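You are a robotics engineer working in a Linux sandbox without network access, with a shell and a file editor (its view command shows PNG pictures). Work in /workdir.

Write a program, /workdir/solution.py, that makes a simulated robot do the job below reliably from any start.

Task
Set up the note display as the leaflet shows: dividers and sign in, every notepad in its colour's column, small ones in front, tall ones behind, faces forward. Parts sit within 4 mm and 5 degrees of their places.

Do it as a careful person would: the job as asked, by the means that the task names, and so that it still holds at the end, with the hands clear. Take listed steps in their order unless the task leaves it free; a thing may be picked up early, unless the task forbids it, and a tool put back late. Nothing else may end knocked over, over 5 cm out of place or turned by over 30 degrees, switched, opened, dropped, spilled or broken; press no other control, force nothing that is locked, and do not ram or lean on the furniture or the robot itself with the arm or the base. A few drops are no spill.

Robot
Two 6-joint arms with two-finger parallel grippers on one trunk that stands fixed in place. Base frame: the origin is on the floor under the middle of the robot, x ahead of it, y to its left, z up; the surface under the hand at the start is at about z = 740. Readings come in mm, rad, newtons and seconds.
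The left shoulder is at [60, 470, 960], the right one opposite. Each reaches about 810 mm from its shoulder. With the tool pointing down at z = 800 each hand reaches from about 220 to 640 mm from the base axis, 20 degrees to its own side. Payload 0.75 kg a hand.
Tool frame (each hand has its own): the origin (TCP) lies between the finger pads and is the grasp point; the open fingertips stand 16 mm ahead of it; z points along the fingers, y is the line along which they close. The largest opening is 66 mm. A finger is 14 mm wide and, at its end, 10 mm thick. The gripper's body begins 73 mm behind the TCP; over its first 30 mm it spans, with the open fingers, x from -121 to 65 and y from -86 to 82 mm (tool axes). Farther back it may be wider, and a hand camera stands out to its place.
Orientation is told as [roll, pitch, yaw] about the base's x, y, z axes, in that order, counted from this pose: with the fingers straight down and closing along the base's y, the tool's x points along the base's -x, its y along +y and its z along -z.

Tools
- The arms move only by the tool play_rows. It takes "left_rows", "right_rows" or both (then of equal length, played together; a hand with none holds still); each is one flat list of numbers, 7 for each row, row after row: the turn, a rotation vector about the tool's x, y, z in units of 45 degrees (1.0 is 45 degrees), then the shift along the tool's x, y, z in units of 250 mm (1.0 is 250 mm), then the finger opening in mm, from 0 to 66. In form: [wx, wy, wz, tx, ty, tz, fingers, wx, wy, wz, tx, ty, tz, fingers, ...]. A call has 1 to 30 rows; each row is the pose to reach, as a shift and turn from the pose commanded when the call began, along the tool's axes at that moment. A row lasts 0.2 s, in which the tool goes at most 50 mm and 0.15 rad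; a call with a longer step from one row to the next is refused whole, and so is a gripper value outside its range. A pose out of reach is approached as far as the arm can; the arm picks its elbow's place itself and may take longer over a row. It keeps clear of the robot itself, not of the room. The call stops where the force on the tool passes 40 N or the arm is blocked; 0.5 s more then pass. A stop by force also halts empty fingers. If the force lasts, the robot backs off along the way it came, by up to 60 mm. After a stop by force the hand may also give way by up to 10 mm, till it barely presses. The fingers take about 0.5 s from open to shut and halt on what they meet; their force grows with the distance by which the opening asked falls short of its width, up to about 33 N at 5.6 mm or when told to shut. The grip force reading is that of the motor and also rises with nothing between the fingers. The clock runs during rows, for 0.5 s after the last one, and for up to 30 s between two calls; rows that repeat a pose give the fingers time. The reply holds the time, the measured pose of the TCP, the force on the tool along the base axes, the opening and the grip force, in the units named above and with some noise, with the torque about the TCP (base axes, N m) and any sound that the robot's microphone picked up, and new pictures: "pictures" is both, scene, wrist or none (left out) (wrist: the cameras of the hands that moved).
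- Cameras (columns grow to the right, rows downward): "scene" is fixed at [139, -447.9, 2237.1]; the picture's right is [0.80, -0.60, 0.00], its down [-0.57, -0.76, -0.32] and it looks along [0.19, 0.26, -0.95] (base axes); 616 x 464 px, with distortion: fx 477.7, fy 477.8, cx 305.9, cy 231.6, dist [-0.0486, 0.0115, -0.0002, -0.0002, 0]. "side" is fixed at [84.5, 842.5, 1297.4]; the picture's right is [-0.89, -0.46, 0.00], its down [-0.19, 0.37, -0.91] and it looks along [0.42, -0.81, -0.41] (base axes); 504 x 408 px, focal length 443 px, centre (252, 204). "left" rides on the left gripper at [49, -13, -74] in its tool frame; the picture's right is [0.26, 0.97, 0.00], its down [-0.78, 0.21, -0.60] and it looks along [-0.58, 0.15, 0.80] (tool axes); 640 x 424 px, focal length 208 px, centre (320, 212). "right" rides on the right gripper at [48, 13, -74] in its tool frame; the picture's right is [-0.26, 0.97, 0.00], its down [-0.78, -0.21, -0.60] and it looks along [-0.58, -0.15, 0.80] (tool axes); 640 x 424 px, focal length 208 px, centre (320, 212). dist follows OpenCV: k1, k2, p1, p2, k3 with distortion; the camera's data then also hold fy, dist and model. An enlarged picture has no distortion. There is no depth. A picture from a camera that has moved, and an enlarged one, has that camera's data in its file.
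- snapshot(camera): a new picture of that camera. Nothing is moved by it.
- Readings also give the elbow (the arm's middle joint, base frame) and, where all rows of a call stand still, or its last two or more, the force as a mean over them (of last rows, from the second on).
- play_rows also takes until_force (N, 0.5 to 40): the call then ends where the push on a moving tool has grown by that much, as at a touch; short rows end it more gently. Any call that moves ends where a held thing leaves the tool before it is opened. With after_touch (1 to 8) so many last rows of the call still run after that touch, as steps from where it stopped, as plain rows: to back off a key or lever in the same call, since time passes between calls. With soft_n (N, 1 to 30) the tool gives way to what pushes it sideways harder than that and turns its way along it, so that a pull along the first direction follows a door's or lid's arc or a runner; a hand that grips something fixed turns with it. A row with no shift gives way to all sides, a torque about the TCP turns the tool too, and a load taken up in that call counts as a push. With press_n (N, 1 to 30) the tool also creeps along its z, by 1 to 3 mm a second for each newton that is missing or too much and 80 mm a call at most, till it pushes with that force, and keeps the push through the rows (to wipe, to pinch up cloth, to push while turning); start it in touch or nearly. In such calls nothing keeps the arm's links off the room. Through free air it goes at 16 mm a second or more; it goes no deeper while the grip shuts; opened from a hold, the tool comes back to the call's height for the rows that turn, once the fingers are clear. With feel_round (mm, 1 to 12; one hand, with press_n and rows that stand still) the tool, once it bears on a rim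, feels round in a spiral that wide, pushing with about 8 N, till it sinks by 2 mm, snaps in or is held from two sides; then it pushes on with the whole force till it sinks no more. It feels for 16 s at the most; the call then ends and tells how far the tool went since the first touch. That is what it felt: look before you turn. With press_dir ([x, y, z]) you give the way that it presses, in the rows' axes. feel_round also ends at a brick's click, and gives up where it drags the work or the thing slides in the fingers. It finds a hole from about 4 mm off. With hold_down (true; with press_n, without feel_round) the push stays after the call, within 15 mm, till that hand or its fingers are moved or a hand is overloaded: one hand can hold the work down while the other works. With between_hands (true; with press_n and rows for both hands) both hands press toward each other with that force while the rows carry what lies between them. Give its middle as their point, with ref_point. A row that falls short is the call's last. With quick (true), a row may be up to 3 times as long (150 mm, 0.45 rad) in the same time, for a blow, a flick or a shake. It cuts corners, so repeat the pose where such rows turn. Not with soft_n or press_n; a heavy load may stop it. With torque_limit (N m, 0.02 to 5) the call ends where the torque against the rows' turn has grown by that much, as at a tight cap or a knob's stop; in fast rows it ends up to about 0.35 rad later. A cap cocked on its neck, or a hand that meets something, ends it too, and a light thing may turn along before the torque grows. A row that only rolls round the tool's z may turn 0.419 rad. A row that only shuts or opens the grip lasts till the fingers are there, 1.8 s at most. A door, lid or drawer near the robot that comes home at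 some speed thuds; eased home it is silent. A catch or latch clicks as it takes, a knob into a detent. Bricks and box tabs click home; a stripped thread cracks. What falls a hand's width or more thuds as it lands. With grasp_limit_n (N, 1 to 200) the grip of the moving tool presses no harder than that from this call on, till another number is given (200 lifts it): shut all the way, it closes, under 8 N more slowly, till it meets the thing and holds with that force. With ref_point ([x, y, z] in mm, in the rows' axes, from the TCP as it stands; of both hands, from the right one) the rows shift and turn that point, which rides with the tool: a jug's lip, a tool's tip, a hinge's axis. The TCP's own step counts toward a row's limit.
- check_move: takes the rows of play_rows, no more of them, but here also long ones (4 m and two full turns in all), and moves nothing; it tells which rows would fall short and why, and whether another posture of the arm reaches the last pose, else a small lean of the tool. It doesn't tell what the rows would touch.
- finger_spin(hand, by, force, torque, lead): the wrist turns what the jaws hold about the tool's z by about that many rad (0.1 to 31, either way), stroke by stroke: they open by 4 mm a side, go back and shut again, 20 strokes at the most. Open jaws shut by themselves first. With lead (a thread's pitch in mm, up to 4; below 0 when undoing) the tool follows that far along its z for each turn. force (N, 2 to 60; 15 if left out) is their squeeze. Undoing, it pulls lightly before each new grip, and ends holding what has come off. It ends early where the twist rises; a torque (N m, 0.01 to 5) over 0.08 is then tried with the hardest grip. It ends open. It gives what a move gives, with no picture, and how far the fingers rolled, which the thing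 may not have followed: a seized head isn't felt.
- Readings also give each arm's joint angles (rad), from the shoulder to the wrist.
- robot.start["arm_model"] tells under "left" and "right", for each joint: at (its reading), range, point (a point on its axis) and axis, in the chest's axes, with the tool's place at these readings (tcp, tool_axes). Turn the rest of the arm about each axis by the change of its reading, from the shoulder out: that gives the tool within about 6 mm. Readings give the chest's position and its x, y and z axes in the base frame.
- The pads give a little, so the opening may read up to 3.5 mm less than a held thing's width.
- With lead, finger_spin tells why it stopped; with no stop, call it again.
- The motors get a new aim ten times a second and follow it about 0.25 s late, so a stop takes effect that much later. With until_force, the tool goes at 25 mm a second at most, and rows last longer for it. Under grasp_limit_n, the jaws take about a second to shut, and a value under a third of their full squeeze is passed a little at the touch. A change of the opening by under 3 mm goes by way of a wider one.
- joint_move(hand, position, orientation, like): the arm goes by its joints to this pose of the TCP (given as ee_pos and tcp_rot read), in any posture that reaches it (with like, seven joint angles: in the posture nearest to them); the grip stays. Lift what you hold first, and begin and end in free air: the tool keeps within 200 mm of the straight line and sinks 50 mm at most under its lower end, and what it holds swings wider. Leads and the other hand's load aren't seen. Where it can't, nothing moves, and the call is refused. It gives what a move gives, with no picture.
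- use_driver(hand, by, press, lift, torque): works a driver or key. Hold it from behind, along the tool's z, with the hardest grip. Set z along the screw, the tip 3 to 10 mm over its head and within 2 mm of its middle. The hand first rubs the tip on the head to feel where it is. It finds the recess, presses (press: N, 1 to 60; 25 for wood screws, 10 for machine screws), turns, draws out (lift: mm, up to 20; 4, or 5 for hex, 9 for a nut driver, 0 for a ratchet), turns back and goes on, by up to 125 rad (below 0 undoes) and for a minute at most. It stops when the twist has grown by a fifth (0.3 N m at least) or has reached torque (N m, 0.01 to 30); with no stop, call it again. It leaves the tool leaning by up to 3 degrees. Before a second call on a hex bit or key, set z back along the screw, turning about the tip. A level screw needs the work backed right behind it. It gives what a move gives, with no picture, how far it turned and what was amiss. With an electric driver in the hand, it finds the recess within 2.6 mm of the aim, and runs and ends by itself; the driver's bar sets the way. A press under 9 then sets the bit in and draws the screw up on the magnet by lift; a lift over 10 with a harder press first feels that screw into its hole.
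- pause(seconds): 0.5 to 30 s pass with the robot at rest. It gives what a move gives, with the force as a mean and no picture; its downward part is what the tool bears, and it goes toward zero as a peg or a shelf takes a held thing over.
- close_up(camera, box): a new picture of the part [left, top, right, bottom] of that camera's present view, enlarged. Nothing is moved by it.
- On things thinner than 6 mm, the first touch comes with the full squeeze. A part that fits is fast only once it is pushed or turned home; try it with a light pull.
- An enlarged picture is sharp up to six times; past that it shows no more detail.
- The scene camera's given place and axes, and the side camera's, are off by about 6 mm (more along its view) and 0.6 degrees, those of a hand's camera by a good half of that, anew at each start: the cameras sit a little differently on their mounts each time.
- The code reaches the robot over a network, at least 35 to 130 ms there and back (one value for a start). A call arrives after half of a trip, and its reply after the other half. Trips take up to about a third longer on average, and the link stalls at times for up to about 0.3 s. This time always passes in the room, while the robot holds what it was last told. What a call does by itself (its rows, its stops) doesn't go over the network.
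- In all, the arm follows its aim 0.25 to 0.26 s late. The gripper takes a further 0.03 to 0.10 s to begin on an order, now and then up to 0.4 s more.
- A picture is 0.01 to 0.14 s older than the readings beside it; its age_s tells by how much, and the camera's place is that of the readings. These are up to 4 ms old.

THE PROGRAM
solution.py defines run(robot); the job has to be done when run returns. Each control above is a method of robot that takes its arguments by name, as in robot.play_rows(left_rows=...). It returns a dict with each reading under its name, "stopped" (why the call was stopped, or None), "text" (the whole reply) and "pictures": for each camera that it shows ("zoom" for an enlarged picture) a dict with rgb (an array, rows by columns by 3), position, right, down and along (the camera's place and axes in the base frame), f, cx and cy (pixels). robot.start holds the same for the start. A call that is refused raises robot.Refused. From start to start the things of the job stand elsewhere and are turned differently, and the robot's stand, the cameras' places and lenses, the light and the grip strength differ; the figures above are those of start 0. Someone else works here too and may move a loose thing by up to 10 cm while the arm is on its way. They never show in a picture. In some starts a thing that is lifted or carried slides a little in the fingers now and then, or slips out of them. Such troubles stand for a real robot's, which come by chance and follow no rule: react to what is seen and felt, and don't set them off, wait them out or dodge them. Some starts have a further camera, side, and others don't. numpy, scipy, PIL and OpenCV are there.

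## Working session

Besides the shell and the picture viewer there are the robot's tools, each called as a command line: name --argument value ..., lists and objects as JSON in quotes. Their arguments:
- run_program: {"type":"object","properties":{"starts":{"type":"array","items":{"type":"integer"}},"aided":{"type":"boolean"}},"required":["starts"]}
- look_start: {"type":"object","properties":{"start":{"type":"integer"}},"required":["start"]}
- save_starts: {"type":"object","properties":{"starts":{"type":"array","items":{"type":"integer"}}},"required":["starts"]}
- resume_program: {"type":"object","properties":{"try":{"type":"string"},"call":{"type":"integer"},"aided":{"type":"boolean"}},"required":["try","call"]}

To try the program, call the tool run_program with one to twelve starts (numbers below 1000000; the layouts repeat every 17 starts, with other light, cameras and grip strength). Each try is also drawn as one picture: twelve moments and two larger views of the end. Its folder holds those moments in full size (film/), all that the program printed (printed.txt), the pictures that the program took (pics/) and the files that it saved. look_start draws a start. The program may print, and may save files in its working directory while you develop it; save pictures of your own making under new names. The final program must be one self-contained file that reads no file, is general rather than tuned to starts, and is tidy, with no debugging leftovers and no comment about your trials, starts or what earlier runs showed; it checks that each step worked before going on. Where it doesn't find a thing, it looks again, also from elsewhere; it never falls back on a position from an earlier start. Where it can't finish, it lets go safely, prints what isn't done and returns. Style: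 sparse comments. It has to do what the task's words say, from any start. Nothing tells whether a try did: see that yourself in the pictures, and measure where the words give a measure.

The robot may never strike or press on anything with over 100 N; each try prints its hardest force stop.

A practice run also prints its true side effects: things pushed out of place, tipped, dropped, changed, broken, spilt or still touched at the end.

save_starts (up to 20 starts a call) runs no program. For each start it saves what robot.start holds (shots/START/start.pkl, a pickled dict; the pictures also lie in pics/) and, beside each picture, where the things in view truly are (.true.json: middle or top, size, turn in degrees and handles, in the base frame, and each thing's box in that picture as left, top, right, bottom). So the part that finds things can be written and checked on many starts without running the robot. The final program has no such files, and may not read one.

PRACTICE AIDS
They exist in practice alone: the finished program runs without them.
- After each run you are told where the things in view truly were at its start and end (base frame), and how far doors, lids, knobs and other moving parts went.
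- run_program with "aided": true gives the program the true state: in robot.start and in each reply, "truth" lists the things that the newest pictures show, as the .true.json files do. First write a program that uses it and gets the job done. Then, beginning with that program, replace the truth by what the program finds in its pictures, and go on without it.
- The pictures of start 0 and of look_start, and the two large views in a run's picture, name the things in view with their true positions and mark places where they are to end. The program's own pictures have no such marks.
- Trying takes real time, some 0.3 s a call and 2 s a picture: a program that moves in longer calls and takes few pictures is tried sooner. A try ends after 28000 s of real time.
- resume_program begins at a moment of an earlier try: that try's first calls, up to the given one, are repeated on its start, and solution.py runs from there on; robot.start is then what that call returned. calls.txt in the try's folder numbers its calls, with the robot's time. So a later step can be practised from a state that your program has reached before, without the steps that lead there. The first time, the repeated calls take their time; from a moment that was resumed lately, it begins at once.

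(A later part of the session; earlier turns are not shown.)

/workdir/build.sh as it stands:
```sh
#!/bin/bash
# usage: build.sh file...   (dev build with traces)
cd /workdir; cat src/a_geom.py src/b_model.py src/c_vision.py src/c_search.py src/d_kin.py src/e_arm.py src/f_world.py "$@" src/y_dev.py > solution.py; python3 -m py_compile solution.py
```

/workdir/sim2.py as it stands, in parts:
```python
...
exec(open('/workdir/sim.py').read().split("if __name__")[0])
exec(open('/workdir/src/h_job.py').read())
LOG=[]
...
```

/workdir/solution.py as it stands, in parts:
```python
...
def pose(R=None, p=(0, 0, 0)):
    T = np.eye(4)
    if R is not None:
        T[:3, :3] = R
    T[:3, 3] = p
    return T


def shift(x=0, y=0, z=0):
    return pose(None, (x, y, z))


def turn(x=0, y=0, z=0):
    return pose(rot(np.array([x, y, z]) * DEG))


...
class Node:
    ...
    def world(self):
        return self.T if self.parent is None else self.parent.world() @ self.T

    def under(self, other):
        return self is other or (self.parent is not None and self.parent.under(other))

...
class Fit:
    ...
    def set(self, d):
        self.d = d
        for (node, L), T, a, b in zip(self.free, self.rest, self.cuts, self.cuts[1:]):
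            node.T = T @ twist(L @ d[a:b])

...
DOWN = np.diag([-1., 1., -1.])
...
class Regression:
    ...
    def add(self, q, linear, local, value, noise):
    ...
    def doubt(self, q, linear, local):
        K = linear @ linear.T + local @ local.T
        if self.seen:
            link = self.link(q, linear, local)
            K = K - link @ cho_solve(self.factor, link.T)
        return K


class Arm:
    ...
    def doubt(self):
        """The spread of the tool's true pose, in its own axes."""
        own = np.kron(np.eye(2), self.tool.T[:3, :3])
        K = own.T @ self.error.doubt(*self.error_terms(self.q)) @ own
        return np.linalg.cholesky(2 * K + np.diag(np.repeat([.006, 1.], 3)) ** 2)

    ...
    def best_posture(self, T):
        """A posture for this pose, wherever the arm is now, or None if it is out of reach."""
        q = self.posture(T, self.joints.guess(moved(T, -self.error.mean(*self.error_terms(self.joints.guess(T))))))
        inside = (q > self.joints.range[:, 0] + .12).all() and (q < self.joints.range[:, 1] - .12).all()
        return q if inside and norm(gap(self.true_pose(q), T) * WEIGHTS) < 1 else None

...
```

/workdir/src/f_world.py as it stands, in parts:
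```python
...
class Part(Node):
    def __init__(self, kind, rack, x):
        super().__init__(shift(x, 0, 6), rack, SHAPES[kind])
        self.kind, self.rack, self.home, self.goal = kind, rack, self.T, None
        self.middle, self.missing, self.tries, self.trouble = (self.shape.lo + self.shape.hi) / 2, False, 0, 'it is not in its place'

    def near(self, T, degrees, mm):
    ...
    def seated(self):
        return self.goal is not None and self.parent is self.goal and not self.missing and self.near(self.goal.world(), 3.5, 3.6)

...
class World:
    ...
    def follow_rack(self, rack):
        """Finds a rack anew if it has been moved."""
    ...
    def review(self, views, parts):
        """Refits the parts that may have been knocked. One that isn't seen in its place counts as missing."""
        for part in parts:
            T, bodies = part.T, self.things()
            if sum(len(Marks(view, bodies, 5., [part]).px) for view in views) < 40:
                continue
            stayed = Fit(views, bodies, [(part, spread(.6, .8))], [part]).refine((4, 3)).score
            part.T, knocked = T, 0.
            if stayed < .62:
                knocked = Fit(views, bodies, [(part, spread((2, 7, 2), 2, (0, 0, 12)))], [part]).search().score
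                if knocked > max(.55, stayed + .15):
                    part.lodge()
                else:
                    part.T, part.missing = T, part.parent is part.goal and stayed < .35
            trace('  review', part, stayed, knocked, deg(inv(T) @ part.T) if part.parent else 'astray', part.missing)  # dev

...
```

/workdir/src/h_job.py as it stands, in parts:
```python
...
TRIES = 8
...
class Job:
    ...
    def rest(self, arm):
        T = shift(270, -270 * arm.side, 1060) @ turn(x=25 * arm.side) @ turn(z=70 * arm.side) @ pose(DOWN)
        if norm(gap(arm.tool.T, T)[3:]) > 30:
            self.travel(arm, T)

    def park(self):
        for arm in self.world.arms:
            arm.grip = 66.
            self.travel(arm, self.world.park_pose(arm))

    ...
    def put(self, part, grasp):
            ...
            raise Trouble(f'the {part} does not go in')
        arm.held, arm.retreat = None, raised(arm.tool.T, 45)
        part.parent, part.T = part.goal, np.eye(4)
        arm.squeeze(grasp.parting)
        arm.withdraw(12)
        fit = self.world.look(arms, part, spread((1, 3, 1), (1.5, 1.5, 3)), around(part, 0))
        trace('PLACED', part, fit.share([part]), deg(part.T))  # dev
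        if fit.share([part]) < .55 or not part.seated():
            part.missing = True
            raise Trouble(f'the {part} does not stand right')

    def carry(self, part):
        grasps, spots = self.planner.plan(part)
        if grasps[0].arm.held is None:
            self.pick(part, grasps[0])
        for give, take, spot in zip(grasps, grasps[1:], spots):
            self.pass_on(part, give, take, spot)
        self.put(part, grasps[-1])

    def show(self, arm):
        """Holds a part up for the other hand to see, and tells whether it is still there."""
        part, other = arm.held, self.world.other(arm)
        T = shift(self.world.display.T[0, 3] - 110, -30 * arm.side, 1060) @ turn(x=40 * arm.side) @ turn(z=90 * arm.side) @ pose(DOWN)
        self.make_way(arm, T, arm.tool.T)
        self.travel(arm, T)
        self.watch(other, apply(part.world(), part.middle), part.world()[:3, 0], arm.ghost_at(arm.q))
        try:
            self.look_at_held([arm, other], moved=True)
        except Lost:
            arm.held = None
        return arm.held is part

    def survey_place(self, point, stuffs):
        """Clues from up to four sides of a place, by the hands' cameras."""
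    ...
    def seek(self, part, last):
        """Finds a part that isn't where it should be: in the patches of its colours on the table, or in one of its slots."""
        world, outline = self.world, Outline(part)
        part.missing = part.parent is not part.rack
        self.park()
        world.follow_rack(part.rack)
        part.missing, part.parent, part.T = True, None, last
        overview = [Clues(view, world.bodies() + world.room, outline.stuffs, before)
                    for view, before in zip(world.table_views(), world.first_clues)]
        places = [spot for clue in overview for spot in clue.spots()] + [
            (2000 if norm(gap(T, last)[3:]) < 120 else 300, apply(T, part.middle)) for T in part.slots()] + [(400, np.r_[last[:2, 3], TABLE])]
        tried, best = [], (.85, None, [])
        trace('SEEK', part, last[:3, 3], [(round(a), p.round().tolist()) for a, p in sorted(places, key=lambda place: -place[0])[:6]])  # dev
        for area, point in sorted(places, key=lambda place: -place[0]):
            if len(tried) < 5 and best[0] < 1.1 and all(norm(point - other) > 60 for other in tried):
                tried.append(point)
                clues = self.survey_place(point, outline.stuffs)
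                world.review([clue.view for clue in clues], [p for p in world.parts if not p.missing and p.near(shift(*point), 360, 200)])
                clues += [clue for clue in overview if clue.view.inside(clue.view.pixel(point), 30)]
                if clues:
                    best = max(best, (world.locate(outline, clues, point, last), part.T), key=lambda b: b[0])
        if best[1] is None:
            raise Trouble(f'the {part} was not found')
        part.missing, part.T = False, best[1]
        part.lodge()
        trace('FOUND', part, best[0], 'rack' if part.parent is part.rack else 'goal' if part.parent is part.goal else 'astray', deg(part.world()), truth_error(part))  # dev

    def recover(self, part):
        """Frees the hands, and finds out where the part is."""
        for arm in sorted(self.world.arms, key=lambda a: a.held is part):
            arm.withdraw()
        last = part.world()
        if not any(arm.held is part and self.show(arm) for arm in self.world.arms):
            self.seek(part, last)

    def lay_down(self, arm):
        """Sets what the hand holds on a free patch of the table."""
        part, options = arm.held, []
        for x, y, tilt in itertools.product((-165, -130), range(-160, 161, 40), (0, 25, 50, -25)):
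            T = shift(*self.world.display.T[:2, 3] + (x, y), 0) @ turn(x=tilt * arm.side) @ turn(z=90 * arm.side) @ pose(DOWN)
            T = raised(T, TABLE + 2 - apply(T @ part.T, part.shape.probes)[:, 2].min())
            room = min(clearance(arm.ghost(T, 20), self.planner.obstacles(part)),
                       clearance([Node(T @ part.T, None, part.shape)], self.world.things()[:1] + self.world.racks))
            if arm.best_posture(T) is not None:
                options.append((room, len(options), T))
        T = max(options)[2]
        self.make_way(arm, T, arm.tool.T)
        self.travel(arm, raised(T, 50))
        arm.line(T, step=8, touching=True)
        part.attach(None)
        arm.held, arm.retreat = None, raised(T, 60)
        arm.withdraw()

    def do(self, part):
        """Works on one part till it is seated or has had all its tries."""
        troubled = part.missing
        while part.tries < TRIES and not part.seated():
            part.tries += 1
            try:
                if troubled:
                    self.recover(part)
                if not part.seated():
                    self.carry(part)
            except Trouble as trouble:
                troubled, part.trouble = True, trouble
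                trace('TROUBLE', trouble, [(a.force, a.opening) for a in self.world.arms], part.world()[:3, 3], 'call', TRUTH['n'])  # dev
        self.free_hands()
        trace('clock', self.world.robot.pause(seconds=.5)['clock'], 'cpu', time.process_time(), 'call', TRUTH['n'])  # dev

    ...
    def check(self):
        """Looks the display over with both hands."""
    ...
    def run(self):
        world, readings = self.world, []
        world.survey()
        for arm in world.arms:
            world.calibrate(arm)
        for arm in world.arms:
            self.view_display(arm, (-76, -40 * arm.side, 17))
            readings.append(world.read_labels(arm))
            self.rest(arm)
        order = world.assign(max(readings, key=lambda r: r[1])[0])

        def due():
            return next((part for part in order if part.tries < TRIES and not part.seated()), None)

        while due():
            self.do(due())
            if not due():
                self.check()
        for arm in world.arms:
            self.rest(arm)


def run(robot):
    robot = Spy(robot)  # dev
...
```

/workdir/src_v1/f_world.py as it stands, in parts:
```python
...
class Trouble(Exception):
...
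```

```bash
cd /workdir; python3 - <<'E'
def sub(f,a,b,n=1):
    s=open(f).read(); assert s.count(a)>=1,(f,a); open(f,'w').write(s.replace(a,b) if n==0 else s.replace(a,b,n))
f='src/f_world.py'
sub(f,"""        self.middle, self.missing, self.tries, self.trouble = (self.shape.lo + self.shape.hi) / 2, False, 0, 'it is not in its place'
""","""        self.middle = (self.shape.lo + self.shape.hi) / 2
        self.missing, self.doubtful, self.tries, self.trouble = False, False, 0, 'it is not in its place'
""")
sub(f,"self.parent is self.goal and not self.missing","self.parent is self.goal and not self.doubtful")
sub(f,"One that isn't seen in its place counts as missing.","One that isn't seen in its place is left in doubt.")
sub(f,"part.T, part.missing = T, part.parent is part.goal and stayed < .35","part.T, part.doubtful = T, stayed < .35")
sub(f,"'astray', part.missing)","'astray', part.doubtful)")
f='src/h_job.py'
sub(f,"""            part.missing = True
            raise Trouble(f'the {part} does not stand right')""","""            raise Trouble(f'the {part} does not stand right')""")
sub(f,"""        part.missing = part.parent is not part.rack
        self.park()
        world.follow_rack(part.rack)
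        part.missing, part.parent, part.T = True, None, last
""","""        part.missing = part.parent is not None and part.parent.under(world.display.parent or part.parent) and False
""")
sub(f,"""        part.missing = part.parent is not None and part.parent.under(world.display.parent or part.parent) and False
""","""        part.missing = any(part.parent is arm.tool for arm in world.arms)
        self.park()
        if part.parent is part.rack:
            world.follow_rack(part.rack)
        part.missing, part.parent, part.T = True, None, last
""")
sub(f,"""        part.missing = any(part.parent is arm.tool for arm in world.arms)
""","""        part.missing |= any(part.parent is arm.tool for arm in world.arms)
""")
sub(f,"""        troubled = part.missing
        while part.tries < TRIES and not part.seated():
            part.tries += 1
            try:
                if troubled:
                    self.recover(part)
                if not part.seated():
                    self.carry(part)
            except Trouble as trouble:
                troubled, part.trouble = True, trouble
""","""        while part.tries < TRIES and not part.seated():
            part.tries += 1
            try:
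                if part.doubtful:
                    self.recover(part)
                if not part.seated():
                    self.carry(part)
            except Trouble as trouble:
                part.doubtful, part.trouble = True, trouble
""")
sub(f,"""            self.seek(part, last)

""","""            self.seek(part, last)
        part.doubtful = False

""")
sub(f,"""        T = shift(self.world.display.T[0, 3] - 110, -30 * arm.side, 1060) @ turn(x=40 * arm.side) @ turn(z=90 * arm.side) @ pose(DOWN)
""","""        tilt = (55, 25, 40)[part.tries % 3] * arm.side
        T = shift(self.world.display.T[0, 3] - 110, -30 * arm.side, 1060) @ turn(x=tilt) @ turn(z=90 * arm.side) @ pose(DOWN)
""")
sub(f,"""        except Lost:
            arm.held = None
""","""        except Lost:
            if arm.opening > 2 or arm.force > 1.15 * arm.empty_force:
                raise
            arm.held = None
""")
sub(f,"""            if arm.best_posture(T) is not None:
                options.append((room, len(options), T))
""","""            options.append((room - 100 * (arm.best_posture(T) is None), len(options), T))
""")
sub(f,"""        while due():
            self.do(due())
            if not due():
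                self.check()
        for arm in world.arms:
            self.rest(arm)
""","""        try:
            while due():
                self.do(due())
                if not due():
                    self.check()
        finally:
            for arm in world.arms:
                self.rest(arm)
""")
E
./build.sh src/g_plan.py src/h_job.py; cat > chk.py <<'E'
"""undefined names check"""
import ast,sys,builtins,symtable
src=open(sys.argv[1] if len(sys.argv)>1 else 'solution.py').read(); top=symtable.symtable(src,'s','exec')
G={s.get_name() for s in top.get_symbols() if s.is_assigned() or s.is_imported() or s.is_namespace()}|set(dir(builtins)); used=set()
def walk(t):
    for s in t.get_symbols():
        if s.is_referenced() and (s.is_global() or t is top):
            used.add(s.get_name())
            if s.get_name() not in G: print('undefined',s.get_name(),'in',t.get_name())
        if t.get_type()=='function' and s.is_local() and not s.is_referenced() and not s.is_parameter() and len(sys.argv)>2 and not any(s.get_name() in c.get_identifiers() for c in t.get_children()): print('unused local',t.get_name(),s.get_name())
    for c in t.get_children(): walk(c)
walk(top); print('unused globals',G-set(dir(builtins))-used)
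tree=ast.parse(src); A={n.attr for n in ast.walk(tree) if isinstance(n,ast.Attribute) and isinstance(n.ctx,ast.Load)}
print('unused methods',{f.name for c in ast.walk(tree) if isinstance(c,ast.ClassDef) for f in c.body if isinstance(f,ast.FunctionDef)}-A)
print('unread attrs',{n.attr for n in ast.walk(tree) if isinstance(n,ast.Attribute) and isinstance(n.ctx,ast.Store)}-A)
E
python3 chk.py
```

```text
unused globals {'run', 'pad_shape', 'T00'}
unused methods {'__getattr__', '__str__'}
unread attrs {'source'}
```

run_program --starts '[1,5,7,4,6,8]' --aided true

```text
start 1: the program ran to its end; ended at 2041 s after 1350 calls; force stops 0; side effects: none; picture: runs/020_start1/film.png
truly, at the start (base frame, mm): small bagged notepad middle [313.0, 113.0, 784.0], turned -90.0 degrees; small bagged notepad middle [353.0, 113.0, 784.0], turned -90.0 degrees; square bagged notepad middle [393.0, 112.0, 796.0], turned -90.0 degrees; square bagged notepad middle [433.0, 112.0, 796.0], turned -90.0 degrees; tall bagged notepad middle [473.0, 112.0, 812.0], turned -90.0 degrees; tall bagged notepad middle [513.0, 112.0, 812.0], turned -90.0 degrees; small bagged notepad middle [357.0, -400.0, 784.0], turned -86.0 degrees; small bagged notepad middle [397.0, -397.0, 784.0], turned -86.0 degrees; square bagged notepad middle [437.0, -394.0, 796.0], turned -86.0 degrees; square bagged notepad middle [477.0, -391.0, 796.0], turned -86.0 degrees; tall bagged notepad middle [517.0, -388.0, 812.0], turned -86.0 degrees; tall bagged notepad middle [557.0, -385.0, 812.0], turned -86.0 degrees; display divider middle [414.0, -493.0, 805.0], turned -94.0 degrees; display divider middle [412.0, -523.0, 805.0], turned -94.0 degrees; display divider middle [409.0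, -553.0, 805.0], turned -94.0 degrees; header sign middle [445.0, 240.0, 788.0], turned -3.0 degrees
truly, at the end (base frame, mm): small bagged notepad middle [426.0, -272.0, 788.0], turned -90.0 degrees; small bagged notepad middle [426.0, -97.0, 788.0], turned -90.0 degrees; square bagged notepad middle [466.0, -185.0, 820.0], turned -90.0 degrees; square bagged notepad middle [466.0, -10.0, 820.0], turned -90.0 degrees; tall bagged notepad middle [504.0, -97.0, 856.0], turned -90.0 degrees; tall bagged notepad middle [513.0, 112.0, 812.0], turned -90.0 degrees; small bagged notepad middle [426.0, -6.0, 788.0], turned -90.0 degrees; small bagged notepad middle [425.0, -184.0, 788.0], turned -90.0 degrees; square bagged notepad middle [465.0, -272.0, 820.0], turned -90.0 degrees; square bagged notepad middle [466.0, -98.0, 820.0], turned -90.0 degrees; tall bagged notepad middle [505.0, -184.0, 856.0], turned -91.0 degrees; tall bagged notepad middle [504.0, -9.0, 856.0], turned -90.0 degrees; display divider middle [474.0, -52.0, 809.0], turned -90.0 degrees; display divider middle [474.0, -140.0, 809.0], turned -90.0 degrees; display divider middle [473.0, -228.0, 809.0], turned -90.0 degrees; header sign middle [551.0, -140.0, 938.0], turned -90.0 degrees
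Not done: the pink tall notepad (no grasp found for the pink tall notepad)

start 5: the program ran to its end; ended at 2389 s after 1389 calls; force stops 0; side effects: none; picture: runs/020_start5/film.png
truly, at the start (base frame, mm): small bagged notepad middle [279.0, 129.0, 784.0], turned -89.0 degrees; small bagged notepad middle [319.0, 130.0, 784.0], turned -89.0 degrees; square bagged notepad middle [359.0, 131.0, 796.0], turned -89.0 degrees; square bagged notepad middle [399.0, 131.0, 796.0], turned -89.0 degrees; tall bagged notepad middle [439.0, 132.0, 812.0], turned -89.0 degrees; tall bagged notepad middle [479.0, 132.0, 812.0], turned -89.0 degrees; small bagged notepad middle [299.0, -403.0, 784.0], turned -87.0 degrees; small bagged notepad middle [339.0, -401.0, 784.0], turned -87.0 degrees; square bagged notepad middle [378.0, -399.0, 796.0], turned -87.0 degrees; square bagged notepad middle [418.0, -397.0, 796.0], turned -87.0 degrees; tall bagged notepad middle [458.0, -396.0, 812.0], turned -87.0 degrees; tall bagged notepad middle [498.0, -394.0, 812.0], turned -87.0 degrees; display divider middle [446.0, -534.0, 805.0], turned -99.0 degrees; display divider middle [441.0, -564.0, 805.0], turned -99.0 degrees; display divider middle [437.0, -594.0, 805.0], turned -99.0 degrees; header sign middle [378.0, 242.0, 788.0], turned 1.0 degrees
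truly, at the end (base frame, mm): small bagged notepad middle [376.0, -272.0, 788.0], turned -90.0 degrees; small bagged notepad middle [375.0, -98.0, 788.0], turned -90.0 degrees; square bagged notepad middle [416.0, -184.0, 820.0], turned -90.0 degrees; square bagged notepad middle [416.0, -8.0, 820.0], turned -90.0 degrees; tall bagged notepad middle [456.0, -98.0, 856.0], turned -90.0 degrees; tall bagged notepad middle [479.0, 132.0, 812.0], turned -89.0 degrees; small bagged notepad middle [376.0, -6.0, 788.0], turned -90.0 degrees; small bagged notepad middle [376.0, -183.0, 788.0], turned -90.0 degrees; square bagged notepad middle [416.0, -270.0, 820.0], turned -90.0 degrees; square bagged notepad middle [415.0, -96.0, 820.0], turned -90.0 degrees; tall bagged notepad middle [454.0, -185.0, 856.0], turned -90.0 degrees; tall bagged notepad middle [454.0, -9.0, 856.0], turned -90.0 degrees; display divider middle [424.0, -52.0, 809.0], turned -90.0 degrees; display divider middle [424.0, -140.0, 809.0], turned -90.0 degrees; display divider middle [424.0, -228.0, 809.0], turned -90.0 degrees; header sign middle [503.0, -140.0, 937.0], turned -90.0 degrees
Not done: the pink tall notepad (no grasp found for the pink tall notepad)

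start 7: the program ran to its end; ended at 1493 s after 1061 calls; force stops 0; side effects: none; picture: runs/020_start7/film.png
truly, at the start (base frame, mm): small bagged notepad middle [306.0, 172.0, 784.0], turned -95.0 degrees; small bagged notepad middle [346.0, 169.0, 784.0], turned -95.0 degrees; square bagged notepad middle [386.0, 166.0, 796.0], turned -95.0 degrees; square bagged notepad middle [426.0, 163.0, 796.0], turned -95.0 degrees; tall bagged notepad middle [466.0, 159.0, 812.0], turned -95.0 degrees; tall bagged notepad middle [506.0, 156.0, 812.0], turned -95.0 degrees; small bagged notepad middle [370.0, -348.0, 784.0], turned -87.0 degrees; small bagged notepad middle [410.0, -346.0, 784.0], turned -87.0 degrees; square bagged notepad middle [449.0, -344.0, 796.0], turned -87.0 degrees; square bagged notepad middle [489.0, -342.0, 796.0], turned -87.0 degrees; tall bagged notepad middle [529.0, -341.0, 812.0], turned -87.0 degrees; tall bagged notepad middle [569.0, -339.0, 812.0], turned -87.0 degrees; display divider middle [385.0, -450.0, 805.0], turned -84.0 degrees; display divider middle [388.0, -479.0, 805.0], turned -84.0 degrees; display divider middle [391.0, -509.0, 805.0], turned -84.0 degrees; header sign middle [394.0, 318.0, 788.0], turned 12.0 degrees
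truly, at the end (base frame, mm): small bagged notepad middle [376.0, -222.0, 788.0], turned -90.0 degrees; small bagged notepad middle [376.0, -45.0, 788.0], turned -90.0 degrees; square bagged notepad middle [416.0, -133.0, 820.0], turned -90.0 degrees; square bagged notepad middle [416.0, 41.0, 820.0], turned -90.0 degrees; tall bagged notepad middle [455.0, -47.0, 856.0], turned -90.0 degrees; tall bagged notepad middle [456.0, -222.0, 856.0], turned -90.0 degrees; small bagged notepad middle [376.0, 41.0, 788.0], turned -90.0 degrees; small bagged notepad middle [376.0, -132.0, 788.0], turned -90.0 degrees; square bagged notepad middle [415.0, -221.0, 820.0], turned -90.0 degrees; square bagged notepad middle [416.0, -45.0, 820.0], turned -90.0 degrees; tall bagged notepad middle [455.0, -132.0, 856.0], turned -90.0 degrees; tall bagged notepad middle [455.0, 43.0, 856.0], turned -90.0 degrees; display divider middle [424.0, -2.0, 809.0], turned -90.0 degrees; display divider middle [425.0, -89.0, 809.0], turned -90.0 degrees; display divider middle [424.0, -177.0, 809.0], turned -90.0 degrees; header sign middle [502.0, -89.0, 937.0], turned -90.0 degrees

start 4: the program ran to its end; ended at 3256 s after 1876 calls; force stops 0; side effects: none; picture: runs/020_start4/film.png
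truly, at the start (base frame, mm): small bagged notepad middle [313.0, 175.0, 784.0], turned -91.0 degrees; small bagged notepad middle [353.0, 174.0, 784.0], turned -91.0 degrees; square bagged notepad middle [393.0, 173.0, 796.0], turned -91.0 degrees; square bagged notepad middle [433.0, 172.0, 796.0], turned -91.0 degrees; tall bagged notepad middle [473.0, 171.0, 812.0], turned -91.0 degrees; tall bagged notepad middle [513.0, 170.0, 812.0], turned -91.0 degrees; small bagged notepad middle [314.0, -357.0, 784.0], turned -84.0 degrees; small bagged notepad middle [354.0, -353.0, 784.0], turned -84.0 degrees; square bagged notepad middle [394.0, -349.0, 796.0], turned -84.0 degrees; square bagged notepad middle [434.0, -345.0, 796.0], turned -84.0 degrees; tall bagged notepad middle [474.0, -341.0, 812.0], turned -84.0 degrees; tall bagged notepad middle [513.0, -336.0, 812.0], turned -84.0 degrees; display divider middle [469.0, -482.0, 805.0], turned -63.0 degrees; display divider middle [483.0, -509.0, 805.0], turned -63.0 degrees; display divider middle [497.0, -535.0, 805.0], turned -63.0 degrees; header sign middle [373.0, 290.0, 788.0], turned 2.0 degrees
truly, at the end (base frame, mm): small bagged notepad middle [426.0, -221.0, 788.0], turned -91.0 degrees; small bagged notepad middle [426.0, -45.0, 788.0], turned -89.0 degrees; square bagged notepad middle [466.0, -134.0, 820.0], turned -90.0 degrees; square bagged notepad middle [464.0, 42.0, 820.0], turned -90.0 degrees; tall bagged notepad middle [504.0, -46.0, 856.0], turned -90.0 degrees; tall bagged notepad middle [342.0, 33.0, 806.0], turned 90.0 degrees; small bagged notepad middle [350.0, -61.0, 778.0], turned -98.0 degrees; small bagged notepad middle [425.0, -132.0, 788.0], turned -90.0 degrees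; square bagged notepad middle [465.0, -223.0, 820.0], turned -90.0 degrees; square bagged notepad middle [466.0, -44.0, 820.0], turned -90.0 degrees; tall bagged notepad middle [506.0, -132.0, 856.0], turned -90.0 degrees; tall bagged notepad middle [504.0, 44.0, 856.0], turned -90.0 degrees; display divider middle [473.0, -2.0, 809.0], turned -90.0 degrees; display divider middle [474.0, -90.0, 809.0], turned -90.0 degrees; display divider middle [474.0, -178.0, 809.0], turned -90.0 degrees; header sign middle [554.0, -90.0, 938.0], turned -90.0 degrees
Not done: the pink tall notepad (the fingers did not shut on the pink tall notepad as they should)
Not done: the yellow small notepad (the yellow small notepad is not seen in the hand)

start 6: the program ran to its end; ended at 1957 s after 1436 calls; force stops 0; side effects: none; picture: runs/020_start6/film.png
truly, at the start (base frame, mm): small bagged notepad middle [385.0, 159.0, 784.0], turned -85.0 degrees; small bagged notepad middle [425.0, 162.0, 784.0], turned -85.0 degrees; square bagged notepad middle [464.0, 166.0, 796.0], turned -85.0 degrees; square bagged notepad middle [504.0, 169.0, 796.0], turned -85.0 degrees; tall bagged notepad middle [544.0, 172.0, 812.0], turned -85.0 degrees; tall bagged notepad middle [584.0, 176.0, 812.0], turned -85.0 degrees; small bagged notepad middle [363.0, -338.0, 784.0], turned -89.0 degrees; small bagged notepad middle [403.0, -338.0, 784.0], turned -89.0 degrees; square bagged notepad middle [443.0, -337.0, 796.0], turned -89.0 degrees; square bagged notepad middle [483.0, -337.0, 796.0], turned -89.0 degrees; tall bagged notepad middle [523.0, -336.0, 812.0], turned -89.0 degrees; tall bagged notepad middle [563.0, -335.0, 812.0], turned -89.0 degrees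; display divider middle [602.0, -476.0, 805.0], turned -101.0 degrees; display divider middle [597.0, -505.0, 805.0], turned -101.0 degrees; display divider middle [591.0, -535.0, 805.0], turned -101.0 degrees; header sign middle [511.0, 326.0, 788.0], turned 7.0 degrees
truly, at the end (base frame, mm): small bagged notepad middle [475.0, -223.0, 788.0], turned -90.0 degrees; small bagged notepad middle [475.0, -48.0, 788.0], turned -90.0 degrees; square bagged notepad middle [516.0, -134.0, 820.0], turned -90.0 degrees; square bagged notepad middle [516.0, 42.0, 820.0], turned -90.0 degrees; tall bagged notepad middle [556.0, -48.0, 856.0], turned -90.0 degrees; tall bagged notepad middle [555.0, -222.0, 856.0], turned -91.0 degrees; small bagged notepad middle [475.0, 42.0, 788.0], turned -89.0 degrees; small bagged notepad middle [475.0, -135.0, 788.0], turned -90.0 degrees; square bagged notepad middle [516.0, -224.0, 820.0], turned -90.0 degrees; square bagged notepad middle [516.0, -47.0, 820.0], turned -90.0 degrees; tall bagged notepad middle [554.0, -133.0, 856.0], turned -90.0 degrees; tall bagged notepad middle [554.0, 41.0, 856.0], turned -90.0 degrees; display divider middle [523.0, -2.0, 809.0], turned -90.0 degrees; display divider middle [524.0, -90.0, 809.0], turned -90.0 degrees; display divider middle [525.0, -178.0, 809.0], turned -90.0 degrees; header sign middle [604.0, -91.0, 937.0], turned -90.0 degrees

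start 8: the program ran to its end; ended at 2082 s after 1332 calls; force stops 0; side effects: none; picture: runs/020_start8/film.png
truly, at the start (base frame, mm): small bagged notepad middle [349.0, 182.0, 784.0], turned -91.0 degrees; small bagged notepad middle [389.0, 181.0, 784.0], turned -91.0 degrees; square bagged notepad middle [429.0, 181.0, 796.0], turned -91.0 degrees; square bagged notepad middle [469.0, 181.0, 796.0], turned -91.0 degrees; tall bagged notepad middle [509.0, 180.0, 812.0], turned -91.0 degrees; tall bagged notepad middle [549.0, 180.0, 812.0], turned -91.0 degrees; small bagged notepad middle [405.0, -335.0, 784.0], turned -94.0 degrees; small bagged notepad middle [445.0, -338.0, 784.0], turned -94.0 degrees; square bagged notepad middle [485.0, -341.0, 796.0], turned -94.0 degrees; square bagged notepad middle [525.0, -344.0, 796.0], turned -94.0 degrees; tall bagged notepad middle [565.0, -347.0, 812.0], turned -94.0 degrees; tall bagged notepad middle [605.0, -350.0, 812.0], turned -94.0 degrees; display divider middle [522.0, -451.0, 805.0], turned -86.0 degrees; display divider middle [524.0, -481.0, 805.0], turned -86.0 degrees; display divider middle [526.0, -511.0, 805.0], turned -86.0 degrees; header sign middle [478.0, 323.0, 788.0], turned 4.0 degrees
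truly, at the end (base frame, mm): small bagged notepad middle [476.0, -221.0, 788.0], turned -90.0 degrees; small bagged notepad middle [476.0, -47.0, 788.0], turned -90.0 degrees; square bagged notepad middle [514.0, -134.0, 820.0], turned -90.0 degrees; square bagged notepad middle [516.0, 43.0, 820.0], turned -90.0 degrees; tall bagged notepad middle [554.0, -45.0, 856.0], turned -90.0 degrees; tall bagged notepad middle [549.0, 180.0, 812.0], turned -91.0 degrees; small bagged notepad middle [476.0, 43.0, 788.0], turned -90.0 degrees; small bagged notepad middle [476.0, -135.0, 788.0], turned -90.0 degrees; square bagged notepad middle [516.0, -222.0, 820.0], turned -90.0 degrees; square bagged notepad middle [515.0, -45.0, 820.0], turned -90.0 degrees; tall bagged notepad middle [554.0, -132.0, 856.0], turned -90.0 degrees; tall bagged notepad middle [554.0, 42.0, 856.0], turned -90.0 degrees; display divider middle [525.0, -2.0, 809.0], turned -90.0 degrees; display divider middle [524.0, -90.0, 809.0], turned -90.0 degrees; display divider middle [523.0, -178.0, 809.0], turned -90.0 degrees; header sign middle [601.0, -90.0, 937.0], turned -90.0 degrees
Not done: the pink tall notepad (no grasp found for the pink tall notepad)
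```

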